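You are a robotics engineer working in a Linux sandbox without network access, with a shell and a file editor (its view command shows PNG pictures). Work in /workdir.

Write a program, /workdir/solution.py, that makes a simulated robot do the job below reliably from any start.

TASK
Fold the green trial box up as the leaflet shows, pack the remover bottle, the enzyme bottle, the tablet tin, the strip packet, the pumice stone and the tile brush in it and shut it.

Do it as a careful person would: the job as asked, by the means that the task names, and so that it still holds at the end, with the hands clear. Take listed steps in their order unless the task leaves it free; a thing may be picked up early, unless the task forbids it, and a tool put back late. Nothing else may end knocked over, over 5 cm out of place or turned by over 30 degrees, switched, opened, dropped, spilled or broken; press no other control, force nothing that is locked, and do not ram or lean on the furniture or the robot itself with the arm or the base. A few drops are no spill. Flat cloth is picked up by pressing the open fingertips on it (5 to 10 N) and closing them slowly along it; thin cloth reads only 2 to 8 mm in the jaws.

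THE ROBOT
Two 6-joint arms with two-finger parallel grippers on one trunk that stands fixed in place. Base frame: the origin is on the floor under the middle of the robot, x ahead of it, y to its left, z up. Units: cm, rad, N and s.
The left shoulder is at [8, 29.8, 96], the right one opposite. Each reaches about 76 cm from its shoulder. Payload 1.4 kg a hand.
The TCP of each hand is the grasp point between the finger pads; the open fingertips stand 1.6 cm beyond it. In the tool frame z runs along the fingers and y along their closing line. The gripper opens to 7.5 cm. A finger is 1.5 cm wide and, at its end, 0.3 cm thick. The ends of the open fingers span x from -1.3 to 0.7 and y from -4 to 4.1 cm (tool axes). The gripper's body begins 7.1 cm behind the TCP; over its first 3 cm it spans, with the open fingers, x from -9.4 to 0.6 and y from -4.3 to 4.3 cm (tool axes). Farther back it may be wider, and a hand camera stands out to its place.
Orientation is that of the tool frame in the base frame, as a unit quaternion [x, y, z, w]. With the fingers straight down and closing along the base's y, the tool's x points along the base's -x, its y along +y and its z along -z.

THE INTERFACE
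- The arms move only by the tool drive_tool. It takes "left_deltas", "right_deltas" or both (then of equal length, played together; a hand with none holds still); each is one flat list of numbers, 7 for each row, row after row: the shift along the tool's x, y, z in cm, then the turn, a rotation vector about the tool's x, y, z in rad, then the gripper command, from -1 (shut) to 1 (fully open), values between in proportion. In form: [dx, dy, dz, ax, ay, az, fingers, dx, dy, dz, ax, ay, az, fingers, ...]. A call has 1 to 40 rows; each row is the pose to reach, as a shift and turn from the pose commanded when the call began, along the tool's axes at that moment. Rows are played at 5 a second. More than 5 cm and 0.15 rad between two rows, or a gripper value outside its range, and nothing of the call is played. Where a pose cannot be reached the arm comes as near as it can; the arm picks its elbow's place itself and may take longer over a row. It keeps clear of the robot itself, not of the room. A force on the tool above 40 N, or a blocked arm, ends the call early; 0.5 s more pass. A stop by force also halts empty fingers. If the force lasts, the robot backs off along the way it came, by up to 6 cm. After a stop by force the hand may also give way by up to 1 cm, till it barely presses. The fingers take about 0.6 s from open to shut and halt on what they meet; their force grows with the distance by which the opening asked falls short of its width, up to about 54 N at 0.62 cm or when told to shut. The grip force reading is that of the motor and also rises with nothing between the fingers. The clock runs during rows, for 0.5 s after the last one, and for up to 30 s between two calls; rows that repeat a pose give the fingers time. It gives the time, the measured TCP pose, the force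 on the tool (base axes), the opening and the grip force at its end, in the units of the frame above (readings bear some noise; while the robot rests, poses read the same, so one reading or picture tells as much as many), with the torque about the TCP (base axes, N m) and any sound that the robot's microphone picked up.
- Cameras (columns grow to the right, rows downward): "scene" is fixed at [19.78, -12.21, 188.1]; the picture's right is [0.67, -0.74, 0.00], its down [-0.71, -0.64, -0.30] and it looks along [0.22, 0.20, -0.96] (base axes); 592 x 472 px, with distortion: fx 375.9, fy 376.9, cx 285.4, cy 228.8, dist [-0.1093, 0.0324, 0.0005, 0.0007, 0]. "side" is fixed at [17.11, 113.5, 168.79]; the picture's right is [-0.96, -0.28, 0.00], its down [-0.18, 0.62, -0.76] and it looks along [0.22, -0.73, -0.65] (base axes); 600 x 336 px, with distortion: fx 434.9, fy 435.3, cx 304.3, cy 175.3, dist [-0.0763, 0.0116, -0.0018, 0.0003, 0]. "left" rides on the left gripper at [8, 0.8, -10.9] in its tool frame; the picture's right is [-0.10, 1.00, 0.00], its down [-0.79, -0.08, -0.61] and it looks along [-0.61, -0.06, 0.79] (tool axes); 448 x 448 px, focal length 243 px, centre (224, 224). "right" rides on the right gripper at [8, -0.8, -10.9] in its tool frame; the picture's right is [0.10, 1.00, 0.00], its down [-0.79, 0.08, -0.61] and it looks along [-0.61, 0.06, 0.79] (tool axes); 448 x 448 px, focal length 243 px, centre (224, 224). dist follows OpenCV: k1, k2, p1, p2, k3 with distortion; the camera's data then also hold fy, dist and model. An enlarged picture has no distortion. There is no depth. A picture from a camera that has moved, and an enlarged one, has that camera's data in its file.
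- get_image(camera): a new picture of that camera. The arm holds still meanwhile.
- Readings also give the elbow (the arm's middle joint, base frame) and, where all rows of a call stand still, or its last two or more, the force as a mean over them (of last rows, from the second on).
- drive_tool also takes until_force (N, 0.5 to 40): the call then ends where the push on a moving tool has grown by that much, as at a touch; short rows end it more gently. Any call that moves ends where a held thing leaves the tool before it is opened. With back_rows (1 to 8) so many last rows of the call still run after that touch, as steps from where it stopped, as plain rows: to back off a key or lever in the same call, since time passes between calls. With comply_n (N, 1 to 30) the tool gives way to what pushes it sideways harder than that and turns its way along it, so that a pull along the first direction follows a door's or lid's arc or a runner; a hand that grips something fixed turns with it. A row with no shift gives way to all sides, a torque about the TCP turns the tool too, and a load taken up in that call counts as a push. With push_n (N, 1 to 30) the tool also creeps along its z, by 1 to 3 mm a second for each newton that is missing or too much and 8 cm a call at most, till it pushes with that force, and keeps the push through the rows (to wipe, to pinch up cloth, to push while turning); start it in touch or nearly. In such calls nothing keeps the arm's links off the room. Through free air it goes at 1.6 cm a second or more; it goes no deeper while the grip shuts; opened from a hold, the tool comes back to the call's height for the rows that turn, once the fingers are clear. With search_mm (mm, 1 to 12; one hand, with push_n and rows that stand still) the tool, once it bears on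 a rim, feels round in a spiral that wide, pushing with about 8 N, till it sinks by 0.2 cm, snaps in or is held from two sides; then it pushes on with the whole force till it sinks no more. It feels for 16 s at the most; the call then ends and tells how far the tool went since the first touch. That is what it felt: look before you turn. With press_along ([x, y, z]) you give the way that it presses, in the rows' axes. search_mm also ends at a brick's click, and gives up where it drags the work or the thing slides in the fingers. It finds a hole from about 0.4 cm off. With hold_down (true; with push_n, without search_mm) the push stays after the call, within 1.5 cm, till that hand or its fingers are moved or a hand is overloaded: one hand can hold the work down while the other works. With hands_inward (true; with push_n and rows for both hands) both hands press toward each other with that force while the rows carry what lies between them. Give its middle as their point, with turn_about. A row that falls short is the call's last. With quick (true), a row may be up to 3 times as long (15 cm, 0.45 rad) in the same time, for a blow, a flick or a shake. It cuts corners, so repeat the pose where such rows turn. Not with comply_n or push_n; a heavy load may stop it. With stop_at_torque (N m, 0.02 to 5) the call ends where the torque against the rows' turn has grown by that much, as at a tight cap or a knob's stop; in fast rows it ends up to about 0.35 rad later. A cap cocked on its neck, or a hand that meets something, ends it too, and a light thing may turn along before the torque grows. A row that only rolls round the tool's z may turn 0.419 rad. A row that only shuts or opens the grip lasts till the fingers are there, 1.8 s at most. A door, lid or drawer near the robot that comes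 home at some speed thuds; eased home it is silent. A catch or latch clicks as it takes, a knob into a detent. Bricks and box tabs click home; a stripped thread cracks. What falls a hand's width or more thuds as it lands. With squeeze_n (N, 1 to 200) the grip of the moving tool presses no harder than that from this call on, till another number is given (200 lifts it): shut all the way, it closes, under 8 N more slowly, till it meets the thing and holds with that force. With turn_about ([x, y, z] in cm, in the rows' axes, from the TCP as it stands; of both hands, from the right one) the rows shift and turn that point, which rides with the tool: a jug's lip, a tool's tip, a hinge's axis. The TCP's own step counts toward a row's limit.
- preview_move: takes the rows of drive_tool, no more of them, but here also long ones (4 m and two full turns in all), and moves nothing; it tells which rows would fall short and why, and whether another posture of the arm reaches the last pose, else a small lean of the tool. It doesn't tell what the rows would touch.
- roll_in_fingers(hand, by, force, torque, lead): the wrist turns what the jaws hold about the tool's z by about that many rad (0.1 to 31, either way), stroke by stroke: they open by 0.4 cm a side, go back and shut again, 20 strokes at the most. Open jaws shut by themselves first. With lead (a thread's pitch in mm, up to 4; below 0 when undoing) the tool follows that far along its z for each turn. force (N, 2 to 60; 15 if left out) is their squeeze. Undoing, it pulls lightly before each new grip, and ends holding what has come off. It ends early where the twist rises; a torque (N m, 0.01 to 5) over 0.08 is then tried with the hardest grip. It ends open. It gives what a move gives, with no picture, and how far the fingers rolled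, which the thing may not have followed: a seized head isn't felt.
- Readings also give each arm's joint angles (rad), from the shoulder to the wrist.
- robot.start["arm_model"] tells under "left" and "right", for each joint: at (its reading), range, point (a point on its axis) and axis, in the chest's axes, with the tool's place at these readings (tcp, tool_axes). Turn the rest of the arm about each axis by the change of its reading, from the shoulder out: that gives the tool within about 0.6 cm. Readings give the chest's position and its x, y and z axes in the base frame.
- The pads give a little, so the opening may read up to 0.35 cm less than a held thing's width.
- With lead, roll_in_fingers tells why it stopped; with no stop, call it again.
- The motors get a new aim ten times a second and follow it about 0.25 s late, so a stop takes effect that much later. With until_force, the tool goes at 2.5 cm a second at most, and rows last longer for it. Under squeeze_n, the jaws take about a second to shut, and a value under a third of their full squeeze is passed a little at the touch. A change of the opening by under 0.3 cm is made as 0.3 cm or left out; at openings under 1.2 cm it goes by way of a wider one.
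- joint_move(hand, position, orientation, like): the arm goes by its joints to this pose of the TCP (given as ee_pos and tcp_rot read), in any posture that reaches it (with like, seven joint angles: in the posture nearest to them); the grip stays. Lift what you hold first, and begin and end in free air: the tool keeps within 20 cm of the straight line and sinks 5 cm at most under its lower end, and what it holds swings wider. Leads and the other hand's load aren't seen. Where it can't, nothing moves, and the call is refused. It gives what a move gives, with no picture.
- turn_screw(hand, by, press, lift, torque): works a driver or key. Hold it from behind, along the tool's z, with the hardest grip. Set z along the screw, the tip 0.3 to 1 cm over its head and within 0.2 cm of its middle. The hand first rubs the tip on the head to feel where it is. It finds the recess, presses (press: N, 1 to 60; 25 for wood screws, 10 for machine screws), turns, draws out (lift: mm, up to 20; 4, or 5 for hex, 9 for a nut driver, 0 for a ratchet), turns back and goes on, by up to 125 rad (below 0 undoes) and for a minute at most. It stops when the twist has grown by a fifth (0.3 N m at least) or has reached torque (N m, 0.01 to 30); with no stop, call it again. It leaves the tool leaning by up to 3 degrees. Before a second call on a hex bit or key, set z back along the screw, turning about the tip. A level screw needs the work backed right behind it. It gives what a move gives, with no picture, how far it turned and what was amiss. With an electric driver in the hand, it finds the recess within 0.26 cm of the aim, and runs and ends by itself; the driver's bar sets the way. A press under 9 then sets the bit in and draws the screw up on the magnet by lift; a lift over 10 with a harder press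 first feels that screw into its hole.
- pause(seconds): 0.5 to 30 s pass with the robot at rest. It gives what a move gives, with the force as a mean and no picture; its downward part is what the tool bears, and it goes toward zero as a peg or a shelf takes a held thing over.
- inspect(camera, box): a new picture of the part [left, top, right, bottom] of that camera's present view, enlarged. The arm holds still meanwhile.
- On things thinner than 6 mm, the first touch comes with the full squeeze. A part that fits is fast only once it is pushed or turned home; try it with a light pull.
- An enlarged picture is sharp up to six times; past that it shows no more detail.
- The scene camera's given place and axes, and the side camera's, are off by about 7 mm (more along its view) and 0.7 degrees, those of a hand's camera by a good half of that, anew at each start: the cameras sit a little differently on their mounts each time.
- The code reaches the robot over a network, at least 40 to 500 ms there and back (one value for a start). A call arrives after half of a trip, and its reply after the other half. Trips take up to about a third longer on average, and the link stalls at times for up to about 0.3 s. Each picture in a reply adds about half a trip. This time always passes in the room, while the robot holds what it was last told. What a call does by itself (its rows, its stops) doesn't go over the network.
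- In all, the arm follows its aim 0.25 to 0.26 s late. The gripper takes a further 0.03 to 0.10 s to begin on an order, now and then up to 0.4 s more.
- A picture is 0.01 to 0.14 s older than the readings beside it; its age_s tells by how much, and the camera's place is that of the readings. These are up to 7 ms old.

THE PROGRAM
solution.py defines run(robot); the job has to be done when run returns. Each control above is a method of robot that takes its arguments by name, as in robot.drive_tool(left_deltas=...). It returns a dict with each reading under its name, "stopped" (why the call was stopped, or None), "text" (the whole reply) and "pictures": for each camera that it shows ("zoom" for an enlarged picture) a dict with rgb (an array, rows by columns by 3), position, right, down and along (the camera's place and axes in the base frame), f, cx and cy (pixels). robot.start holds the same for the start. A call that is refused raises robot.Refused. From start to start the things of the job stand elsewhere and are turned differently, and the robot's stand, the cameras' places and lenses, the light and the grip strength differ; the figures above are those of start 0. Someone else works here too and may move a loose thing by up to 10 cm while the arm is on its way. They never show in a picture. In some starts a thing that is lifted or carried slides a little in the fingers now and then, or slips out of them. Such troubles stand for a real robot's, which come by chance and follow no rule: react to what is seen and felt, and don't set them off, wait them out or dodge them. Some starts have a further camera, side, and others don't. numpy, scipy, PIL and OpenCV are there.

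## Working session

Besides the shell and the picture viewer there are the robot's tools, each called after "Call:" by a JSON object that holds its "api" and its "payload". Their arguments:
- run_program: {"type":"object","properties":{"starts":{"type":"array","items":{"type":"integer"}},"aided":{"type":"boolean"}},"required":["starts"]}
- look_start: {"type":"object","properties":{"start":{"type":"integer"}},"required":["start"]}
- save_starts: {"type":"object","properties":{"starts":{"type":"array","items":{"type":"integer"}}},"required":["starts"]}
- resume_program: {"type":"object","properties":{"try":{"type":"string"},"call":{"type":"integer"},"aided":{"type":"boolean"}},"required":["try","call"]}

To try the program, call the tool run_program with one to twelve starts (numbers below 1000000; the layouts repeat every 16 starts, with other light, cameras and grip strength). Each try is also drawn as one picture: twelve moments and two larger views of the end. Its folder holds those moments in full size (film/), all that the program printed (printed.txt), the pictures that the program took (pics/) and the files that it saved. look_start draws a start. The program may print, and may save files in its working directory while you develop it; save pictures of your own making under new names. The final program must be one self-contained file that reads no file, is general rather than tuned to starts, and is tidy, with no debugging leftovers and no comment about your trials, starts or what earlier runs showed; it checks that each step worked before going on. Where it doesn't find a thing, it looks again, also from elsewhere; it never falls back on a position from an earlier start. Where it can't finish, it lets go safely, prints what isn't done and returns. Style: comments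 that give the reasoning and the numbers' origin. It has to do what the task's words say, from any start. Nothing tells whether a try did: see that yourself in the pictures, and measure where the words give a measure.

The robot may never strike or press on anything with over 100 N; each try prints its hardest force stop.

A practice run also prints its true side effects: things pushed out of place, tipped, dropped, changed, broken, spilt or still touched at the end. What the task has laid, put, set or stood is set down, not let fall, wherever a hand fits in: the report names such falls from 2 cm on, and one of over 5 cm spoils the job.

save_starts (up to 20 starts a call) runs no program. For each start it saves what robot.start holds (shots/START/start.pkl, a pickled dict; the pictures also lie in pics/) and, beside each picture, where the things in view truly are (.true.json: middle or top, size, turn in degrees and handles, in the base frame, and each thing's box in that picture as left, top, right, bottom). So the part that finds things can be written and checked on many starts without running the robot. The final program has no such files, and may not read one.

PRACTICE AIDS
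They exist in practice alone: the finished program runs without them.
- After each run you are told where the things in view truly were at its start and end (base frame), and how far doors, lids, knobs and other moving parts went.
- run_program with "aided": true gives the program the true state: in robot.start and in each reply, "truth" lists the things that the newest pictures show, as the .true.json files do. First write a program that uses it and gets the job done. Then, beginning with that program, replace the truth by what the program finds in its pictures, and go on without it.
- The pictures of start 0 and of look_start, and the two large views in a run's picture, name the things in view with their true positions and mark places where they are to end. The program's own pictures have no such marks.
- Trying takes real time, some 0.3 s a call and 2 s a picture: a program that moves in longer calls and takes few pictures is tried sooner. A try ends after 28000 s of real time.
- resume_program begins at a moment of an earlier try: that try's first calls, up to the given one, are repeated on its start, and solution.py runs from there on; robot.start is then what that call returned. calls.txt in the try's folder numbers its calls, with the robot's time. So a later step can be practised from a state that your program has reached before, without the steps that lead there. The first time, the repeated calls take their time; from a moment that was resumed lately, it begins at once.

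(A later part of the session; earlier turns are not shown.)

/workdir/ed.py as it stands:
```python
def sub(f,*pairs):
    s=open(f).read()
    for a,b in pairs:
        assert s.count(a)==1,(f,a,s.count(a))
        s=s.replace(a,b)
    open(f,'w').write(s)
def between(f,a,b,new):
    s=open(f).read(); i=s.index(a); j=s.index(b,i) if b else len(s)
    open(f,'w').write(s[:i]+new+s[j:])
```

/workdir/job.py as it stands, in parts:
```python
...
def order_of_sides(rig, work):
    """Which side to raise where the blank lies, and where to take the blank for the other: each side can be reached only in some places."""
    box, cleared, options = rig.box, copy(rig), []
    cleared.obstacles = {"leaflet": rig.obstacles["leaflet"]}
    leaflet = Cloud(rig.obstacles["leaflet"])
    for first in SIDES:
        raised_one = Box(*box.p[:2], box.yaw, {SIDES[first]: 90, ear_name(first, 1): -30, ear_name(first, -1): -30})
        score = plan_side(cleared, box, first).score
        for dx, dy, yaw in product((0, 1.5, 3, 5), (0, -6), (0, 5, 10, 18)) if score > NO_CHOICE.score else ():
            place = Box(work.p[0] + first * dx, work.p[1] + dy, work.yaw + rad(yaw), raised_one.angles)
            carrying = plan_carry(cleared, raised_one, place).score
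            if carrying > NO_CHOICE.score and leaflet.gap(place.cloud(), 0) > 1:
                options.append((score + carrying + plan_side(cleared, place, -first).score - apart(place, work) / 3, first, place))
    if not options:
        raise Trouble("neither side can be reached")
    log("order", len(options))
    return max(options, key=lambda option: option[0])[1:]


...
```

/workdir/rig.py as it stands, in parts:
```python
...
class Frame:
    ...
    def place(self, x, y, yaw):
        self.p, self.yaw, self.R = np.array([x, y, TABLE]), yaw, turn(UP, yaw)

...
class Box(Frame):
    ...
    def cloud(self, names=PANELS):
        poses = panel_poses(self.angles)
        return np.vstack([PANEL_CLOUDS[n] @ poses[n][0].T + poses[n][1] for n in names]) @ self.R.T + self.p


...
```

```bash
cd /workdir && python3 - <<'E'
from ed import *
sub('job.py',("product((0, 1.5, 3, 5), (0, -6), (0, 5, 10, 18))","product((0, 0.7, 1.5, 3, 5), (0, -6), (0, 4, 9, 18))"),("leaflet.gap(place.cloud(), 0) > 1:","leaflet.gap(place.cloud(), 0) > 0.4:"))
E
(python3 dry.py 6 > /tmp/d6.txt 2>&1 & python3 dry.py 10 > /tmp/d10.txt 2>&1; wait; cat /tmp/d6.txt /tmp/d10.txt)
```

```text
6 . . side:-4.6/1.4 . side:-12.5/0.9 . ear:-4.5/0.6 ear:-5.0/1.5 ear:-7.7/-0.2 . side:-4.0/0.7 side:-2.7/0.9 . over:-2.4/0.9 . . . . . bottl:-2.2/0.9 . . . . . . . 44s
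    first 1 second at [39.5   1.86] 7 work [38.    1.86]
    aside tablet tin [ 47.92 -22.56] [ 56. -27.]
    aside pumice stone [37.03 37.46] [38. 45.]
10 . . side:-7.3/0.2 . side:-13.4/0.4 . ear:-4.5/0.6 ear:-5.0/1.6 ear:-8.6/-0.2 . side:-3.6/0.6 . . over:-2.4/0.9 . . . . . bottl:-9.4/-0.2 . . . . . . . 41s
    first 1 second at [38.    0.35] 12 work [38.    0.35]
    aside enzyme bottle [ 29.61 -32.18] [ 30.61 -39.  ]
    aside tile brush [49.76 33.89] [48.61 39.  ]
    DRY tight right -0.2 52.7 ['move', 'pick_up', 'transfer']
```

Call:
{"api": "run_program", "payload": {"starts": [10,0,6,11,13,4,1,2,3,5,7,8], "aided": true}}

```text
start 10: the program ran to its end; ended at 575 s after 229 calls; force stops 0; side effects: none; picture: runs/062_start10/film.png
truly, at the start (base frame, cm): green trial box middle [35.3, -3.2, 74.1], turned -3.0 degrees; remover bottle middle [20.6, -25.1, 75.1], turned 98.0 degrees; green trial box inside top [35.3, -3.0, 74.3], turned -3.0 degrees; enzyme bottle middle [29.5, -32.4, 75.1], turned 48.0 degrees; tablet tin middle [58.4, -28.1, 75.1], turned 80.0 degrees; strip packet middle [35.9, 50.6, 75.0], turned 174.0 degrees; pumice stone middle [30.2, 43.3, 75.1], turned 57.0 degrees; tile brush middle [49.2, 33.8, 75.1], turned 117.0 degrees; green trial box front wall middle [34.6, -15.0, 74.1], turned to -0.0 degrees (shut 90.0, open 0.0); green trial box wall top middle [34.4, -18.0, 74.1], turned to -0.0 degrees (shut 90.0, open 0.0); green trial box left front ear middle [21.8, -14.1, 74.1], turned to -0.0 degrees (shut 90.0, open 0.0); green trial box inner wall middle [34.3, -20.9, 74.1], turned to -0.0 degrees (shut 90.0, open 0.0); green trial box left side middle [22.5, -2.4, 74.1], turned to 0.0 degrees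 (shut 90.0, open 0.0); green trial box right front ear middle [47.4, -15.6, 74.1], turned to -0.0 degrees (shut 90.0, open 0.0); green trial box right side middle [48.1, -3.9, 74.1], turned to 0.0 degrees (shut 90.0, open 0.0); green trial box back wall middle [36.0, 8.6, 74.1], turned to -0.0 degrees (shut 90.0, open 0.0)
truly, at the end (base frame, cm): green trial box middle [37.0, -0.1, 74.1], turned 11.0 degrees; remover bottle middle [20.6, -25.1, 75.1], turned 98.0 degrees; green trial box inside top [37.0, 0.1, 74.3], turned 11.0 degrees; enzyme bottle middle [30.3, -39.8, 75.1], turned 48.0 degrees; tablet tin middle [58.4, -28.1, 75.1], turned 80.0 degrees; strip packet middle [35.9, 50.6, 75.0], turned 174.0 degrees; pumice stone middle [30.2, 43.3, 75.1], turned 57.0 degrees; tile brush middle [51.3, 38.5, 75.1], turned 113.0 degrees; green trial box lid flap middle [30.6, 33.3, 74.2], turned to 0.0 degrees (shut 90.0, open 0.0); green trial box lid middle [32.6, 22.6, 74.2], turned to -0.1 degrees (shut 90.0, open 0.0); green trial box left lid wing middle [21.0, 20.8, 74.2], turned to 0.0 degrees (shut 90.0, open 0.0); green trial box right lid wing middle [44.1, 25.2, 74.2], turned to 0.0 degrees (shut 90.0, open 0.0); green trial box inner wall middle [40.3, -17.5, 74.2], turned to -0.0 degrees (shut 90.0, open 0.0)
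truly, parts that move: green trial box front wall turns from 90 (shut) to 0 (open) degrees: -0 at the start, -0 to 0.1 on the way, 0.1 at the end; green trial box wall top turns from 90 (shut) to 0 (open) degrees: -0 at the start, -0 to -0 on the way, -0 at the end; green trial box left front ear turns from 90 (shut) to 0 (open) degrees: -0 at the start, -0 to -0 on the way, 0 at the end; green trial box inner wall turns from 90 (shut) to 0 (open) degrees: -0 at the start, -0 to -0 on the way, -0 at the end; green trial box left side turns from 90 (shut) to 0 (open) degrees: 0 at the start, 0 to 0.1 on the way, 0.1 at the end; green trial box right front ear turns from 90 (shut) to 0 (open) degrees: -0 at the start, -23.3 to -0 on the way, -9.7 at the end; green trial box right side turns from 90 (shut) to 0 (open) degrees: 0 at the start, 0 to 144.7 on the way, 85.7 at the end; green trial box back wall turns from 90 (shut) to 0 (open) degrees: -0 at the start, -0 to 0.2 on the way, 0.1 at the end

start 0: the program ran to its end; ended at 1576 s after 577 calls; force stops 0; side effects: none; picture: runs/062_start0/film.png
truly, at the start (base frame, cm): green trial box middle [41.0, 8.8, 74.1], turned -27.0 degrees; remover bottle middle [63.2, -25.5, 75.1], turned 8.0 degrees; green trial box inside top [41.0, 8.9, 74.3], turned -27.0 degrees; enzyme bottle middle [40.5, -22.9, 75.1], turned 1.0 degrees; tablet tin middle [70.9, -14.8, 75.1], turned -27.0 degrees; strip packet middle [32.8, 47.5, 75.0], turned 59.0 degrees; pumice stone middle [30.7, 33.3, 75.1], turned 21.0 degrees; tile brush middle [71.2, 42.6, 75.1], turned 166.0 degrees; green trial box left back ear middle [35.0, 25.1, 74.1], turned to 0.0 degrees (shut 90.0, open 0.0); green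 trial box left lid wing middle [41.3, 35.0, 74.1], turned to 0.0 degrees (shut 90.0, open 0.0); green trial box left side middle [29.6, 14.7, 74.1], turned to 0.0 degrees (shut 90.0, open 0.0); green trial box back wall middle [46.4, 19.3, 74.1], turned to -0.0 degrees (shut 90.0, open 0.0); green trial box lid middle [51.6, 29.3, 74.1], turned to 0.0 degrees (shut 90.0, open 0.0); green trial box left front ear middle [24.2, 4.2, 74.1], turned to -0.0 degrees (shut 90.0, open 0.0); green trial box lid flap middle [56.6, 38.9, 74.1], turned to 0.0 degrees (shut 90.0, open 0.0); green trial box right back ear middle [57.7, 13.3, 74.1], turned to 0.0 degrees (shut 90.0, open 0.0)
truly, at the end (base frame, cm): green trial box middle [41.1, -4.2, 74.1], turned 12.0 degrees; remover bottle middle [36.0, -7.7, 75.4], turned 100.0 degrees; green trial box inside top [41.1, -4.1, 74.3], turned 12.0 degrees; enzyme bottle middle [41.1, -7.6, 75.4], turned -82.0 degrees; tablet tin middle [47.5, -7.4, 75.4], turned 84.0 degrees; strip packet middle [35.6, 0.7, 75.3], turned 9.0 degrees; pumice stone middle [46.1, -1.5, 75.4], turned 10.0 degrees; tile brush middle [44.7, 2.6, 75.4], turned -169.0 degrees; green trial box left front ear middle [35.8, -14.3, 76.8], turned to 89.6 degrees (shut 90.0, open 0.0)
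truly, parts that move: green trial box left back ear turns from 90 (shut) to 0 (open) degrees: 0 at the start, -69.4 to 147.2 on the way, 89.7 at the end; green trial box left lid wing turns from 90 (shut) to 0 (open) degrees: 0 at the start, 0 to 144.6 on the way, 88.1 at the end; green trial box left side turns from 90 (shut) to 0 (open) degrees: 0 at the start, 0 to 158.2 on the way, 88.8 at the end; green trial box back wall turns from 90 (shut) to 0 (open) degrees: -0 at the start, -0.2 to 90.5 on the way, 87.7 at the end; green trial box lid turns from 90 (shut) to 0 (open) degrees: 0 at the start, -2.6 to 94.4 on the way, 94.4 at the end; green trial box left front ear turns from 90 (shut) to 0 (open) degrees: -0 at the start, -69.5 to 152 on the way, 89.6 at the end; green trial box lid flap turns from 90 (shut) to 0 (open) degrees: 0 at the start, -19 to 123.5 on the way, 85.4 at the end; green trial box right back ear turns from 90 (shut) to 0 (open) degrees: 0 at the start, -59.2 to 153.8 on the way, 89.7 at the end

start 6: the program ran to its end; ended at 298 s after 119 calls; force stops 0; side effects: none; picture: runs/062_start6/film.png
truly, at the start (base frame, cm): green trial box middle [29.6, -2.5, 74.1], turned 15.0 degrees; remover bottle middle [23.9, -31.9, 75.1], turned -79.0 degrees; green trial box inside top [29.6, -2.4, 74.3], turned 15.0 degrees; enzyme bottle middle [42.5, -34.0, 75.1], turned -1.0 degrees; tablet tin middle [47.7, -23.8, 75.1], turned 89.0 degrees; strip packet middle [27.2, 53.5, 75.0], turned 70.0 degrees; pumice stone middle [36.7, 36.2, 75.1], turned 140.0 degrees; tile brush middle [58.3, 35.4, 75.1], turned 143.0 degrees; green trial box front wall middle [32.7, -13.9, 74.1], turned to -0.0 degrees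 (shut 90.0, open 0.0); green trial box wall top middle [33.5, -16.8, 74.1], turned to -0.0 degrees (shut 90.0, open 0.0); green trial box inner wall middle [34.3, -19.7, 74.1], turned to -0.0 degrees (shut 90.0, open 0.0); green trial box right side middle [42.0, 0.8, 74.1], turned to 0.0 degrees (shut 90.0, open 0.0); green trial box right front ear middle [45.1, -10.5, 74.1], turned to -0.0 degrees (shut 90.0, open 0.0); green trial box left side middle [17.3, -5.9, 74.1], turned to 0.0 degrees (shut 90.0, open 0.0); green trial box left front ear middle [20.3, -17.2, 74.1], turned to -0.0 degrees (shut 90.0, open 0.0); green trial box back wall middle [26.6, 8.9, 74.1], turned to -0.0 degrees (shut 90.0, open 0.0)
truly, at the end (base frame, cm): green trial box middle [29.6, -2.5, 74.1], turned 15.0 degrees; remover bottle middle [23.9, -31.9, 75.1], turned -79.0 degrees; green trial box inside top [29.6, -2.4, 74.3], turned 15.0 degrees; enzyme bottle middle [42.5, -34.0, 75.1], turned -1.0 degrees; tablet tin middle [55.9, -31.1, 75.2], turned 99.0 degrees; strip packet middle [27.2, 53.5, 75.0], turned 70.0 degrees; pumice stone middle [36.7, 36.2, 75.1], turned 140.0 degrees; tile brush middle [58.3, 35.4, 75.1], turned 143.0 degrees; green trial box lid flap middle [20.8, 30.3, 74.1], turned to 0.0 degrees (shut 90.0, open 0.0); green trial box right lid wing middle [34.9, 23.2, 74.1], turned to 0.0 degrees (shut 90.0, open 0.0); green trial box lid middle [23.6, 19.8, 74.1], turned to -0.0 degrees (shut 90.0, open 0.0); green trial box inner wall middle [34.3, -19.7, 74.1], turned to -0.0 degrees (shut 90.0, open 0.0); green trial box left front ear middle [20.3, -17.2, 74.1], turned to -0.0 degrees (shut 90.0, open 0.0); green trial box wall top middle [33.5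, -16.8, 74.1], turned to -0.0 degrees (shut 90.0, open 0.0); green trial box left lid wing middle [12.2, 17.1, 74.1], turned to 0.0 degrees (shut 90.0, open 0.0)
truly, parts that move: green trial box front wall turns from 90 (shut) to 0 (open) degrees: -0 at the start, -0 to -0 on the way, -0 at the end; green trial box wall top turns from 90 (shut) to 0 (open) degrees: -0 at the start, -0 to -0 on the way, -0 at the end; green trial box inner wall turns from 90 (shut) to 0 (open) degrees: -0 at the start, -0 to -0 on the way, -0 at the end; green trial box right side turns from 90 (shut) to 0 (open) degrees: 0 at the start, 0 to 0 on the way, 0 at the end; green trial box right front ear turns from 90 (shut) to 0 (open) degrees: -0 at the start, -0 to -0 on the way, -0 at the end; green trial box left side turns from 90 (shut) to 0 (open) degrees: 0 at the start, 0 to 0 on the way, 0 at the end; green trial box left front ear turns from 90 (shut) to 0 (open) degrees: -0 at the start, -0 to -0 on the way, -0 at the end; green trial box back wall turns from 90 (shut) to 0 (open) degrees: -0 at the start, -0 to -0 on the way, -0 at the end

start 11: the program ran to its end; ended at 506 s after 183 calls; force stops 0; side effects: none; picture: runs/062_start11/film.png
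truly, at the start (base frame, cm): green trial box middle [52.8, 3.5, 74.1], turned 22.0 degrees; remover bottle middle [36.5, -21.3, 75.1], turned 127.0 degrees; green trial box inside top [52.7, 3.6, 74.3], turned 22.0 degrees; enzyme bottle middle [50.0, -33.0, 75.1], turned 62.0 degrees; tablet tin middle [64.7, -21.1, 75.1], turned 88.0 degrees; strip packet middle [54.2, 55.2, 75.0], turned -159.0 degrees; pumice stone middle [42.2, 53.1, 75.1], turned 152.0 degrees; tile brush middle [64.5, 31.3, 75.1], turned -6.0 degrees; green trial box lid flap middle [40.0, 34.9, 74.1], turned to 0.0 degrees (shut 90.0, open 0.0); green trial box left lid wing middle [33.0, 20.8, 74.1], turned to 0.0 degrees (shut 90.0, open 0.0); green trial box lid middle [44.0, 24.9, 74.1], turned to 0.0 degrees (shut 90.0, open 0.0); green trial box left front ear middle [45.4, -12.2, 74.1], turned to -0.0 degrees (shut 90.0, open 0.0); green trial box right lid wing middle [54.8, 29.7, 74.1], turned to 0.0 degrees (shut 90.0, open 0.0)
truly, at the end (base frame, cm): green trial box middle [52.6, 3.4, 74.1], turned 23.0 degrees; remover bottle middle [36.7, -36.1, 75.1], turned 128.0 degrees; green trial box inside top [52.6, 3.5, 74.3], turned 23.0 degrees; enzyme bottle middle [50.0, -33.0, 75.1], turned 62.0 degrees; tablet tin middle [56.5, -41.6, 75.2], turned 18.0 degrees; strip packet middle [54.2, 55.2, 75.0], turned -159.0 degrees; pumice stone middle [42.2, 53.1, 75.1], turned 152.0 degrees; tile brush middle [64.5, 31.3, 75.1], turned -6.0 degrees; green trial box lid flap middle [39.6, 34.8, 74.2], turned to 0.0 degrees (shut 90.0, open 0.0); green trial box left lid wing middle [32.8, 20.6, 74.2], turned to -0.0 degrees (shut 90.0, open 0.0); green trial box lid middle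 [43.8, 24.8, 74.2], turned to -0.1 degrees (shut 90.0, open 0.0); green trial box right lid wing middle [54.5, 29.6, 74.2], turned to 0.0 degrees (shut 90.0, open 0.0)
truly, parts that move: green trial box lid flap turns from 90 (shut) to 0 (open) degrees: 0 at the start, 0 to 0 on the way, 0 at the end; green trial box left lid wing turns from 90 (shut) to 0 (open) degrees: 0 at the start, 0 to 0 on the way, -0 at the end; green trial box lid turns from 90 (shut) to 0 (open) degrees: 0 at the start, -0.1 to 0 on the way, -0.1 at the end; green trial box left front ear turns from 90 (shut) to 0 (open) degrees: -0 at the start, -0 to 0.1 on the way, 0 at the end; green trial box right lid wing turns from 90 (shut) to 0 (open) degrees: 0 at the start, 0 to 0 on the way, 0 at the end; green trial box back wall turns from 90 (shut) to 0 (open) degrees: -0 at the start, -0 to 0.1 on the way, 0.1 at the end; green trial box right back ear turns from 90 (shut) to 0 (open) degrees: 0 at the start, 0 to 0.1 on the way, 0.1 at the end; green trial box left back ear turns from 90 (shut) to 0 (open) degrees: 0 at the start, 0 to 0.2 on the way, 0.2 at the end

start 13: the program ran to its end; ended at 1391 s after 546 calls; force stops 0; side effects: none; picture: runs/062_start13/film.png
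truly, at the start (base frame, cm): green trial box middle [40.9, 2.8, 74.1], turned -32.0 degrees; remover bottle middle [37.8, -36.7, 75.1], turned -162.0 degrees; green trial box inside top [41.0, 2.9, 74.3], turned -32.0 degrees; enzyme bottle middle [25.2, -30.9, 75.1], turned 87.0 degrees; tablet tin middle [52.7, -25.4, 75.1], turned -133.0 degrees; strip packet middle [28.5, 47.2, 75.0], turned 28.0 degrees; pumice stone middle [44.9, 44.3, 75.1], turned 53.0 degrees; tile brush middle [64.4, 44.6, 75.1], turned 0.0 degrees; green trial box wall top middle [33.0, -9.7, 74.1], turned to -0.0 degrees (shut 90.0, open 0.0); green trial box front wall middle [34.6, -7.2, 74.1], turned to -0.0 degrees (shut 90.0, open 0.0); green trial box inner wall middle [31.4, -12.2, 74.1], turned to -0.0 degrees (shut 90.0, open 0.0); green trial box left front ear middle [23.8, -0.3, 74.1], turned to -0.0 degrees (shut 90.0, open 0.0); green trial box right front ear middle [45.4, -14.0, 74.1], turned to -0.0 degrees (shut 90.0, open 0.0); green trial box left side middle [30.1, 9.6, 74.1], turned to 0.0 degrees (shut 90.0, open 0.0); green trial box right side middle [51.7, -4.1, 74.1], turned to 0.0 degrees (shut 90.0, open 0.0); green trial box back wall middle [47.3, 12.7, 74.1], turned to -0.0 degrees (shut 90.0, open 0.0)
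truly, at the end (base frame, cm): green trial box middle [40.2, -1.3, 74.1], turned 9.0 degrees; remover bottle middle [35.0, -5.0, 75.4], turned -81.0 degrees; green trial box inside top [40.2, -1.2, 74.3], turned 9.0 degrees; enzyme bottle middle [40.3, -4.2, 75.4], turned 99.0 degrees; tablet tin middle [46.4, -5.3, 75.4], turned -133.0 degrees; strip packet middle [35.2, 3.1, 75.3], turned 9.0 degrees; pumice stone middle [45.4, 0.8, 75.4], turned 8.0 degrees; tile brush middle [44.3, 5.0, 75.4], turned 10.0 degrees; green trial box lid flap middle [35.5, 27.7, 86.0], turned to 69.4 degrees (shut 90.0, open 0.0); green trial box left lid wing middle [27.0, 18.0, 82.1], turned to 82.6 degrees (shut 90.0, open 0.0); green trial box lid middle [36.7, 20.2, 80.1], turned to -1.4 degrees (shut 90.0, open 0.0); green trial box right lid wing middle [46.6, 21.2, 82.1], turned to 83.8 degrees (shut 90.0, open 0.0)
truly, parts that move: green trial box wall top turns from 90 (shut) to 0 (open) degrees: -0 at the start, -1.1 to 88.6 on the way, 85.5 at the end; green trial box front wall turns from 90 (shut) to 0 (open) degrees: -0 at the start, -0.1 to 90.5 on the way, 89.5 at the end; green trial box inner wall turns from 90 (shut) to 0 (open) degrees: -0 at the start, -1 to 104.9 on the way, 93.7 at the end; green trial box left front ear turns from 90 (shut) to 0 (open) degrees: -0 at the start, -72.9 to 153.8 on the way, 89.6 at the end; green trial box right front ear turns from 90 (shut) to 0 (open) degrees: -0 at the start, -64.6 to 158.4 on the way, 89.6 at the end; green trial box left side turns from 90 (shut) to 0 (open) degrees: 0 at the start, 0 to 159.2 on the way, 89 at the end; green trial box right side turns from 90 (shut) to 0 (open) degrees: 0 at the start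, 0 to 156.6 on the way, 89.7 at the end; green trial box back wall turns from 90 (shut) to 0 (open) degrees: -0 at the start, -0.2 to 81.2 on the way, 26.2 at the end

start 4: the program ran to its end; ended at 575 s after 217 calls; force stops 0; side effects: none; picture: runs/062_start4/film.png
truly, at the start (base frame, cm): green trial box middle [29.5, 9.7, 74.1], turned -3.0 degrees; remover bottle middle [25.9, -16.3, 75.1], turned -43.0 degrees; green trial box inside top [29.6, 9.8, 74.3], turned -3.0 degrees; enzyme bottle middle [35.2, -28.6, 75.1], turned -17.0 degrees; tablet tin middle [46.0, -23.8, 75.1], turned 109.0 degrees; strip packet middle [23.5, 53.5, 75.0], turned 143.0 degrees; pumice stone middle [53.2, 49.1, 75.1], turned 81.0 degrees; tile brush middle [48.2, 39.6, 75.1], turned -46.0 degrees; green trial box lid flap middle [31.1, 43.6, 74.1], turned to 0.0 degrees (shut 90.0, open 0.0); green trial box left lid wing middle [18.8, 33.7, 74.1], turned to 0.0 degrees (shut 90.0, open 0.0); green trial box lid middle [30.6, 32.8, 74.1], turned to 0.0 degrees (shut 90.0, open 0.0); green trial box right lid wing middle [42.4, 32.6, 74.1], turned to 0.0 degrees (shut 90.0, open 0.0); green trial box left back ear middle [17.3, 22.0, 74.1], turned to 0.0 degrees (shut 90.0, open 0.0); green trial box inner wall middle [28.8, -8.1, 74.1], turned to -0.0 degrees (shut 90.0, open 0.0); green trial box back wall middle [30.1, 21.5, 74.1], turned to -0.0 degrees (shut 90.0, open 0.0); green trial box wall top middle [28.9, -5.1, 74.1], turned to -0.0 degrees (shut 90.0, open 0.0)
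truly, at the end (base frame, cm): green trial box middle [40.4, 0.0, 74.1], turned 3.0 degrees; remover bottle middle [26.7, -35.2, 75.1], turned -41.0 degrees; green trial box inside top [40.4, 0.1, 74.3], turned 3.0 degrees; enzyme bottle middle [41.7, -35.3, 75.1], turned -16.0 degrees; tablet tin middle [56.6, -26.4, 75.2], turned 118.0 degrees; strip packet middle [23.5, 53.5, 75.0], turned 143.0 degrees; pumice stone middle [53.2, 49.1, 75.1], turned 81.0 degrees; tile brush middle [48.2, 39.6, 75.1], turned -46.0 degrees; green trial box lid flap middle [38.5, 33.9, 74.2], turned to 0.0 degrees (shut 90.0, open 0.0); green trial box left lid wing middle [27.4, 22.7, 74.2], turned to 0.1 degrees (shut 90.0, open 0.0); green trial box lid middle [39.1, 23.0, 74.2], turned to -0.2 degrees (shut 90.0, open 0.0); green trial box inner wall middle [41.4, -17.8, 74.2], turned to -0.0 degrees (shut 90.0, open 0.0); green trial box right lid wing middle [50.9, 24.0, 74.2], turned to 0.0 degrees (shut 90.0, open 0.0)
truly, parts that move: green trial box lid flap turns from 90 (shut) to 0 (open) degrees: 0 at the start, 0 to 0 on the way, 0 at the end; green trial box left lid wing turns from 90 (shut) to 0 (open) degrees: 0 at the start, 0 to 0.1 on the way, 0.1 at the end; green trial box lid turns from 90 (shut) to 0 (open) degrees: 0 at the start, -0.2 to 0 on the way, -0.2 at the end; green trial box right lid wing turns from 90 (shut) to 0 (open) degrees: 0 at the start, 0 to 0 on the way, 0 at the end; green trial box left back ear turns from 90 (shut) to 0 (open) degrees: 0 at the start, 0 to 0.2 on the way, 0.2 at the end; green trial box inner wall turns from 90 (shut) to 0 (open) degrees: -0 at the start, -0 to -0 on the way, -0 at the end; green trial box back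 wall turns from 90 (shut) to 0 (open) degrees: -0 at the start, -0 to 0.2 on the way, 0.1 at the end; green trial box wall top turns from 90 (shut) to 0 (open) degrees: -0 at the start, -0 to -0 on the way, -0 at the end

start 1: the program ran to its end; ended at 1296 s after 523 calls; force stops 1, the hardest at 41 N; side effects: none; picture: runs/062_start1/film.png
truly, at the start (base frame, cm): green trial box middle [38.1, 4.5, 74.1], turned 36.0 degrees; remover bottle middle [39.3, -44.7, 75.1], turned -175.0 degrees; green trial box inside top [38.0, 4.6, 74.3], turned 36.0 degrees; enzyme bottle middle [45.1, -32.1, 75.1], turned 176.0 degrees; tablet tin middle [58.4, -19.8, 75.1], turned 15.0 degrees; strip packet middle [56.0, 28.5, 75.0], turned 0.0 degrees; pumice stone middle [53.2, 46.0, 75.1], turned -110.0 degrees; tile brush middle [59.6, 17.5, 75.1], turned 80.0 degrees; green trial box right lid wing middle [33.8, 30.4, 74.1], turned to 0.0 degrees (shut 90.0, open 0.0); green trial box lid flap middle [18.1, 31.9, 74.1], turned to 0.0 degrees (shut 90.0, open 0.0); green trial box lid middle [24.5, 23.2, 74.1], turned to -0.0 degrees (shut 90.0, open 0.0); green trial box right back ear middle [41.5, 21.5, 74.1], turned to 0.0 degrees (shut 90.0, open 0.0); green trial box back wall middle [31.1, 14.0, 74.1], turned to -0.0 degrees (shut 90.0, open 0.0); green trial box left front ear middle [34.7, -12.6, 74.1], turned to -0.0 degrees (shut 90.0, open 0.0)
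truly, at the end (base frame, cm): green trial box middle [40.6, -3.8, 74.1], turned 12.0 degrees; remover bottle middle [35.5, -7.5, 75.4], turned -79.0 degrees; green trial box inside top [40.5, -3.6, 74.3], turned 12.0 degrees; enzyme bottle middle [40.6, -6.3, 75.4], turned -78.0 degrees; tablet tin middle [46.9, -6.9, 75.4], turned 74.0 degrees; strip packet middle [35.4, 0.7, 75.3], turned 12.0 degrees; pumice stone middle [46.0, -1.2, 75.4], turned -167.0 degrees; tile brush middle [44.4, 3.1, 75.4], turned -167.0 degrees; green trial box left front ear middle [35.3, -13.9, 76.8], turned to 89.6 degrees (shut 90.0, open 0.0)
truly, parts that move: green trial box right lid wing turns from 90 (shut) to 0 (open) degrees: 0 at the start, -0.5 to 146.6 on the way, 88 at the end; green trial box lid flap turns from 90 (shut) to 0 (open) degrees: 0 at the start, -18.8 to 124.2 on the way, 88.5 at the end; green trial box lid turns from 90 (shut) to 0 (open) degrees: -0 at the start, -2.4 to 91.8 on the way, 91.8 at the end; green trial box right back ear turns from 90 (shut) to 0 (open) degrees: 0 at the start, -24.1 to 153.7 on the way, 90 at the end; green trial box back wall turns from 90 (shut) to 0 (open) degrees: -0 at the start, -0.5 to 90.5 on the way, 90.4 at the end; green trial box left front ear turns from 90 (shut) to 0 (open) degrees: -0 at the start, -61.8 to 149.9 on the way, 89.6 at the end; green trial box left lid wing turns from 90 (shut) to 0 (open) degrees: 0 at the start, 0 to 145.6 on the way, 87.4 at the end; green trial box right side turns from 90 (shut) to 0 (open) degrees: 0 at the start, 0 to 145 on the way, 89.1 at the end

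start 2: the program ran to its end; ended at 626 s after 203 calls; force stops 0; side effects: trial box left back ear is still touched; picture: runs/062_start2/film.png
truly, at the start (base frame, cm): green trial box middle [29.5, -1.6, 74.1], turned 12.0 degrees; remover bottle middle [30.8, -33.1, 75.1], turned -115.0 degrees; green trial box inside top [29.5, -1.4, 74.3], turned 12.0 degrees; enzyme bottle middle [61.3, -38.8, 75.1], turned -172.0 degrees; tablet tin middle [49.5, -27.7, 75.1], turned 4.0 degrees; strip packet middle [38.6, 54.0, 75.0], turned -76.0 degrees; pumice stone middle [42.6, 30.1, 75.1], turned -69.0 degrees; tile brush middle [30.2, 41.7, 75.1], turned -74.0 degrees; green trial box front wall middle [32.0, -13.2, 74.1], turned to -0.0 degrees (shut 90.0, open 0.0); green trial box right lid wing middle [36.2, 23.8, 74.1], turned to 0.0 degrees (shut 90.0, open 0.0); green trial box wall top middle [32.6, -16.1, 74.1], turned to -0.0 degrees (shut 90.0, open 0.0); green trial box inner wall middle [33.2, -19.0, 74.1], turned to -0.0 degrees (shut 90.0, open 0.0); green trial box lid middle [24.7, 21.0, 74.1], turned to 0.0 degrees (shut 90.0, open 0.0); green trial box right back ear middle [39.6, 12.6, 74.1], turned to 0.0 degrees (shut 90.0, open 0.0); green trial box left front ear middle [19.5, -15.8, 74.1], turned to -0.0 degrees (shut 90.0, open 0.0); green trial box back wall middle [27.1, 10.0, 74.1], turned to -0.0 degrees (shut 90.0, open 0.0)
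truly, at the end (base frame, cm): green trial box middle [27.1, -0.4, 74.1], turned 28.0 degrees; remover bottle middle [34.6, -37.1, 75.1], turned -114.0 degrees; green trial box inside top [27.0, -0.2, 74.3], turned 28.0 degrees; enzyme bottle middle [61.3, -38.8, 75.1], turned -172.0 degrees; tablet tin middle [49.4, -33.8, 75.2], turned 4.0 degrees; strip packet middle [38.6, 54.0, 75.0], turned -76.0 degrees; pumice stone middle [52.0, 38.8, 75.1], turned -67.0 degrees; tile brush middle [30.2, 41.7, 75.1], turned -74.0 degrees; green trial box right lid wing middle [26.5, 25.9, 74.2], turned to 0.0 degrees (shut 90.0, open 0.0); green trial box lid flap middle [11.1, 29.6, 74.2], turned to 0.0 degrees (shut 90.0, open 0.0); green trial box lid middle [16.2, 20.1, 74.2], turned to -0.0 degrees (shut 90.0, open 0.0); green trial box left front ear middle [21.3, -16.7, 74.2], turned to 0.9 degrees (shut 90.0, open 0.0); green trial box right back ear middle [32.4, 15.8, 75.7], turned to -0.1 degrees (shut 90.0, open 0.0); green trial box inner wall middle [35.4, -16.0, 74.2], turned to -0.0 degrees (shut 90.0, open 0.0)
truly, parts that move: green trial box front wall turns from 90 (shut) to 0 (open) degrees: -0 at the start, -0 to 0.7 on the way, 0.4 at the end; green trial box right lid wing turns from 90 (shut) to 0 (open) degrees: 0 at the start, 0 to 0 on the way, 0 at the end; green trial box wall top turns from 90 (shut) to 0 (open) degrees: -0 at the start, -0 to -0 on the way, -0 at the end; green trial box inner wall turns from 90 (shut) to 0 (open) degrees: -0 at the start, -0 to -0 on the way, -0 at the end; green trial box lid turns from 90 (shut) to 0 (open) degrees: 0 at the start, -0.2 to 0 on the way, -0 at the end; green trial box right back ear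 turns from 90 (shut) to 0 (open) degrees: 0 at the start, -0.1 to 0.1 on the way, -0.1 at the end; green trial box left front ear turns from 90 (shut) to 0 (open) degrees: -0 at the start, -0 to 0.9 on the way, 0.9 at the end; green trial box back wall turns from 90 (shut) to 0 (open) degrees: -0 at the start, -0.1 to 3.5 on the way, 0 at the end

start 3: the program ran to its end; ended at 1361 s after 563 calls; force stops 0; side effects: none; picture: runs/062_start3/film.png
truly, at the start (base frame, cm): green trial box middle [34.7, -4.8, 74.1], turned 27.0 degrees; remover bottle middle [23.4, -30.7, 75.1], turned -3.0 degrees; green trial box inside top [34.6, -4.7, 74.3], turned 27.0 degrees; enzyme bottle middle [37.2, -38.8, 75.1], turned -171.0 degrees; tablet tin middle [58.1, -25.8, 75.1], turned -64.0 degrees; strip packet middle [38.0, 54.8, 75.0], turned -22.0 degrees; pumice stone middle [28.4, 40.9, 75.1], turned -159.0 degrees; tile brush middle [47.1, 38.1, 75.1], turned 56.0 degrees; green trial box left side middle [23.3, -10.7, 74.1], turned to 0.0 degrees (shut 90.0, open 0.0); green trial box left front ear middle [28.7, -21.2, 74.1], turned to -0.0 degrees (shut 90.0, open 0.0); green trial box front wall middle [40.1, -15.3, 74.1], turned to -0.0 degrees (shut 90.0, open 0.0); green trial box wall top middle [41.5, -18.0, 74.1], turned to -0.0 degrees (shut 90.0, open 0.0); green trial box inner wall middle [42.9, -20.6, 74.1], turned to -0.0 degrees (shut 90.0, open 0.0); green trial box left back ear middle [17.9, -0.3, 74.1], turned to 0.0 degrees (shut 90.0, open 0.0); green trial box lid middle [24.1, 15.7, 74.1], turned to -0.0 degrees (shut 90.0, open 0.0); green trial box back wall middle [29.3, 5.7, 74.1], turned to -0.0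 degrees (shut 90.0, open 0.0)
truly, at the end (base frame, cm): green trial box middle [40.4, -0.4, 74.1], turned 10.0 degrees; remover bottle middle [35.0, -3.8, 75.4], turned -80.0 degrees; green trial box inside top [40.4, -0.2, 74.3], turned 10.0 degrees; enzyme bottle middle [40.4, -3.6, 75.4], turned 100.0 degrees; tablet tin middle [46.8, -3.9, 75.4], turned -63.0 degrees; strip packet middle [35.4, 3.7, 75.3], turned 10.0 degrees; pumice stone middle [45.3, 1.4, 75.4], turned -171.0 degrees; tile brush middle [44.2, 6.2, 75.4], turned 11.0 degrees; green trial box lid flap middle [35.5, 28.2, 86.8], turned to 69.2 degrees (shut 90.0, open 0.0); green trial box left lid wing middle [27.1, 18.5, 82.7], turned to 83.2 degrees (shut 90.0, open 0.0); green trial box lid middle [36.8, 20.8, 80.7], turned to -1.1 degrees (shut 90.0, open 0.0); green trial box right lid wing middle [46.7, 21.9, 82.6], turned to 82.9 degrees (shut 90.0, open 0.0)
truly, parts that move: green trial box left side turns from 90 (shut) to 0 (open) degrees: 0 at the start, 0 to 156.7 on the way, 89.2 at the end; green trial box left front ear turns from 90 (shut) to 0 (open) degrees: -0 at the start, -61.5 to 150.4 on the way, 89.6 at the end; green trial box front wall turns from 90 (shut) to 0 (open) degrees: -0 at the start, -0.1 to 90.5 on the way, 89.5 at the end; green trial box wall top turns from 90 (shut) to 0 (open) degrees: -0 at the start, -0.9 to 82.2 on the way, 80.9 at the end; green trial box inner wall turns from 90 (shut) to 0 (open) degrees: -0 at the start, -0.5 to 109.4 on the way, 98.2 at the end; green trial box left back ear turns from 90 (shut) to 0 (open) degrees: 0 at the start, -64.8 to 150.1 on the way, 83.6 at the end; green trial box lid turns from 90 (shut)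 to 0 (open) degrees: -0 at the start, -2.7 to 2.3 on the way, -1.1 at the end; green trial box back wall turns from 90 (shut) to 0 (open) degrees: -0 at the start, -0.2 to 81.2 on the way, 28.5 at the end

start 5: the program ran to its end; ended at 484 s after 189 calls; force stops 0; side effects: none; picture: runs/062_start5/film.png
truly, at the start (base frame, cm): green trial box middle [45.1, 10.2, 74.1], turned -12.0 degrees; remover bottle middle [34.0, -32.5, 75.1], turned -116.0 degrees; green trial box inside top [45.1, 10.3, 74.3], turned -12.0 degrees; enzyme bottle middle [62.7, -22.3, 75.1], turned 155.0 degrees; tablet tin middle [49.1, -18.5, 75.1], turned -179.0 degrees; strip packet middle [68.6, 45.9, 75.0], turned -176.0 degrees; pumice stone middle [38.6, 51.9, 75.1], turned 125.0 degrees; tile brush middle [53.8, 59.0, 75.1], turned 64.0 degrees; green trial box left lid wing middle [38.3, 35.5, 74.1], turned to 0.0 degrees (shut 90.0, open 0.0); green trial box lid flap middle [52.0, 43.4, 74.1], turned to 0.0 degrees (shut 90.0, open 0.0); green trial box inner wall middle [41.4, -7.2, 74.1], turned to -0.0 degrees (shut 90.0, open 0.0); green trial box lid middle [49.8, 32.8, 74.1], turned to 0.0 degrees (shut 90.0, open 0.0); green trial box left back ear middle [34.9, 24.3, 74.1], turned to 0.0 degrees (shut 90.0, open 0.0); green trial box wall top middle [42.0, -4.4, 74.1], turned to -0.0 degrees (shut 90.0, open 0.0)
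truly, at the end (base frame, cm): green trial box middle [45.4, 9.3, 74.2], turned -8.0 degrees; remover bottle middle [33.9, -35.5, 75.1], turned 156.0 degrees; green trial box inside top [45.4, 9.5, 74.3], turned -8.0 degrees; enzyme bottle middle [62.7, -22.3, 75.1], turned 155.0 degrees; tablet tin middle [55.0, -29.2, 75.2], turned -170.0 degrees; strip packet middle [68.6, 45.9, 75.0], turned -176.0 degrees; pumice stone middle [38.6, 51.9, 75.1], turned 125.0 degrees; tile brush middle [53.8, 59.0, 75.1], turned 64.0 degrees; green trial box left lid wing middle [36.9, 34.2, 74.2], turned to -0.0 degrees (shut 90.0, open 0.0); green trial box lid flap middle [50.0, 43.0, 74.2], turned to 0.0 degrees (shut 90.0, open 0.0); green trial box left back ear middle [34.3, 22.7, 74.2], turned to 0.3 degrees (shut 90.0, open 0.0); green trial box lid middle [48.6, 32.3, 74.2], turned to -0.1 degrees (shut 90.0, open 0.0)
truly, parts that move: green trial box left lid wing turns from 90 (shut) to 0 (open) degrees: 0 at the start, 0 to 0 on the way, -0 at the end; green trial box lid flap turns from 90 (shut) to 0 (open) degrees: 0 at the start, 0 to 0 on the way, 0 at the end; green trial box inner wall turns from 90 (shut) to 0 (open) degrees: -0 at the start, -0 to -0 on the way, -0 at the end; green trial box lid turns from 90 (shut) to 0 (open) degrees: 0 at the start, -0.1 to 0 on the way, -0.1 at the end; green trial box left back ear turns from 90 (shut) to 0 (open) degrees: 0 at the start, 0 to 0.4 on the way, 0.3 at the end; green trial box wall top turns from 90 (shut) to 0 (open) degrees: -0 at the start, -0 to -0 on the way, -0 at the end; green trial box left side turns from 90 (shut) to 0 (open) degrees: 0 at the start, -0.1 to 7.1 on the way, 1.3 at the end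; green trial box back wall turns from 90 (shut) to 0 (open) degrees: -0 at the start, -0 to 0.1 on the way, 0.1 at the end

start 7: the program ran to its end; ended at 1549 s after 574 calls; force stops 0; side effects: none; picture: runs/062_start7/film.png
truly, at the start (base frame, cm): green trial box middle [31.2, 6.2, 74.1], turned 20.0 degrees; remover bottle middle [28.4, -26.0, 75.1], turned 64.0 degrees; green trial box inside top [31.1, 6.3, 74.3], turned 20.0 degrees; enzyme bottle middle [50.8, -18.3, 75.1], turned 24.0 degrees; tablet tin middle [39.8, -27.6, 75.1], turned 167.0 degrees; strip packet middle [41.6, 48.7, 75.0], turned 140.0 degrees; pumice stone middle [29.8, 58.3, 75.1], turned 81.0 degrees; tile brush middle [43.2, 38.1, 75.1], turned 105.0 degrees; green trial box lid flap middle [19.8, 38.2, 74.1], turned to 0.0 degrees (shut 90.0, open 0.0); green trial box right lid wing middle [34.4, 32.2, 74.1], turned to 0.0 degrees (shut 90.0, open 0.0); green trial box lid middle [23.4, 28.0, 74.1], turned to -0.0 degrees (shut 90.0, open 0.0); green trial box inner wall middle [37.1, -10.6, 74.1], turned to -0.0 degrees (shut 90.0, open 0.0); green trial box wall top middle [36.1, -7.8, 74.1], turned to -0.0 degrees (shut 90.0, open 0.0); green trial box left lid wing middle [12.2, 24.4, 74.1], turned to 0.0 degrees (shut 90.0, open 0.0); green trial box left front ear middle [23.0, -9.2, 74.1], turned to -0.0 degrees (shut 90.0, open 0.0); green trial box right back ear middle [39.3, 21.5, 74.1], turned to 0.0 degrees (shut 90.0, open 0.0)
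truly, at the end (base frame, cm): green trial box middle [41.0, -1.4, 74.1], turned 9.0 degrees; remover bottle middle [35.6, -5.3, 75.4], turned 98.0 degrees; green trial box inside top [41.0, -1.2, 74.3], turned 9.0 degrees; enzyme bottle middle [40.6, -4.0, 75.4], turned 96.0 degrees; tablet tin middle [46.7, -5.3, 75.4], turned 166.0 degrees; strip packet middle [35.7, 3.0, 75.3], turned -171.0 degrees; pumice stone middle [45.9, 0.7, 75.4], turned 9.0 degrees; tile brush middle [44.8, 5.0, 75.4], turned -171.0 degrees; green trial box lid flap middle [36.3, 27.5, 86.3], turned to 69.7 degrees (shut 90.0, open 0.0); green trial box left lid wing middle [27.8, 17.9, 82.3], turned to 83.2 degrees (shut 90.0, open 0.0); green trial box lid middle [37.5, 20.0, 80.3], turned to -1.4 degrees (shut 90.0, open 0.0); green trial box right lid wing middle [47.4, 21.1, 82.3], turned to 83.4 degrees (shut 90.0, open 0.0)
truly, parts that move: green trial box lid flap turns from 90 (shut) to 0 (open) degrees: 0 at the start, -14.7 to 124.4 on the way, 69.7 at the end; green trial box right lid wing turns from 90 (shut) to 0 (open) degrees: 0 at the start, -0.7 to 145.7 on the way, 83.4 at the end; green trial box lid turns from 90 (shut) to 0 (open) degrees: -0 at the start, -2.3 to 2 on the way, -1.4 at the end; green trial box inner wall turns from 90 (shut) to 0 (open) degrees: -0 at the start, -0 to 103.9 on the way, 93.8 at the end; green trial box wall top turns from 90 (shut) to 0 (open) degrees: -0 at the start, -0 to 88.3 on the way, 85.4 at the end; green trial box left lid wing turns from 90 (shut) to 0 (open) degrees: 0 at the start, -0.1 to 145.2 on the way, 83.2 at the end; green trial box left front ear turns from 90 (shut) to 0 (open) degrees: -0 at the start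, -36 to 151.8 on the way, 89.6 at the end; green trial box right back ear turns from 90 (shut) to 0 (open) degrees: 0 at the start, -25.7 to 153.2 on the way, 84 at the end

start 8: the program ran to its end; ended at 1699 s after 680 calls; force stops 0; side effects: none; picture: runs/062_start8/film.png
truly, at the start (base frame, cm): green trial box middle [43.6, 6.9, 74.1], turned 26.0 degrees; remover bottle middle [33.0, -28.1, 75.1], turned 24.0 degrees; green trial box inside top [43.6, 7.1, 74.3], turned 26.0 degrees; enzyme bottle middle [46.8, -31.3, 75.1], turned -119.0 degrees; tablet tin middle [67.8, -33.0, 75.1], turned -31.0 degrees; strip packet middle [67.3, 24.8, 75.0], turned -2.0 degrees; pumice stone middle [51.6, 42.9, 75.1], turned 46.0 degrees; tile brush middle [43.4, 53.3, 75.1], turned -77.0 degrees; green trial box left back ear middle [27.0, 11.9, 74.1], turned to 0.0 degrees (shut 90.0, open 0.0); green trial box left lid wing middle [22.8, 22.9, 74.1], turned to 0.0 degrees (shut 90.0, open 0.0); green trial box back wall middle [38.5, 17.5, 74.1], turned to -0.0 degrees (shut 90.0, open 0.0); green trial box lid middle [33.5, 27.7, 74.1], turned to -0.0 degrees (shut 90.0, open 0.0); green trial box left front ear middle [37.3, -9.3, 74.1], turned to -0.0 degrees (shut 90.0, open 0.0); green trial box left side middle [32.1, 1.3, 74.1], turned to 0.0 degrees (shut 90.0, open 0.0); green trial box lid flap middle [28.8, 37.5, 74.1], turned to 0.0 degrees (shut 90.0, open 0.0); green trial box right lid wing middle [44.0, 33.2, 74.1], turned to 0.0 degrees (shut 90.0, open 0.0)
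truly, at the end (base frame, cm): green trial box middle [41.1, -1.4, 74.1], turned 10.0 degrees; remover bottle middle [35.3, -5.2, 75.4], turned 100.0 degrees; green trial box inside top [41.1, -1.2, 74.3], turned 10.0 degrees; enzyme bottle middle [40.7, -4.1, 75.4], turned -79.0 degrees; tablet tin middle [47.4, -5.0, 75.4], turned 46.0 degrees; strip packet middle [35.7, 3.4, 75.3], turned 11.0 degrees; pumice stone middle [46.4, 0.9, 75.4], turned 9.0 degrees; tile brush middle [45.3, 5.0, 75.4], turned 10.0 degrees; green trial box lid flap middle [35.8, 28.0, 85.4], turned to 67.0 degrees (shut 90.0, open 0.0); green trial box left lid wing middle [27.5, 18.0, 81.8], turned to 82.9 degrees (shut 90.0, open 0.0); green trial box lid middle [37.2, 20.2, 79.8], turned to -2.0 degrees (shut 90.0, open 0.0); green trial box right lid wing middle [47.1, 21.5, 81.8], turned to 83.3 degrees (shut 90.0, open 0.0)
truly, parts that move: green trial box left back ear turns from 90 (shut) to 0 (open) degrees: 0 at the start, -35.8 to 149.1 on the way, 83.1 at the end; green trial box left lid wing turns from 90 (shut) to 0 (open) degrees: 0 at the start, -1 to 145.3 on the way, 82.9 at the end; green trial box back wall turns from 90 (shut) to 0 (open) degrees: -0 at the start, -0.2 to 81.4 on the way, 25.1 at the end; green trial box lid turns from 90 (shut) to 0 (open) degrees: -0 at the start, -2.7 to 1.2 on the way, -2 at the end; green trial box left front ear turns from 90 (shut) to 0 (open) degrees: -0 at the start, -61.4 to 147.5 on the way, 89.9 at the end; green trial box left side turns from 90 (shut) to 0 (open) degrees: 0 at the start, 0 to 156.8 on the way, 88.7 at the end; green trial box lid flap turns from 90 (shut) to 0 (open) degrees: 0 at the start, -17.8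 to 123.6 on the way, 67 at the end; green trial box right lid wing turns from 90 (shut) to 0 (open) degrees: 0 at the start, 0 to 146.2 on the way, 83.3 at the end
```

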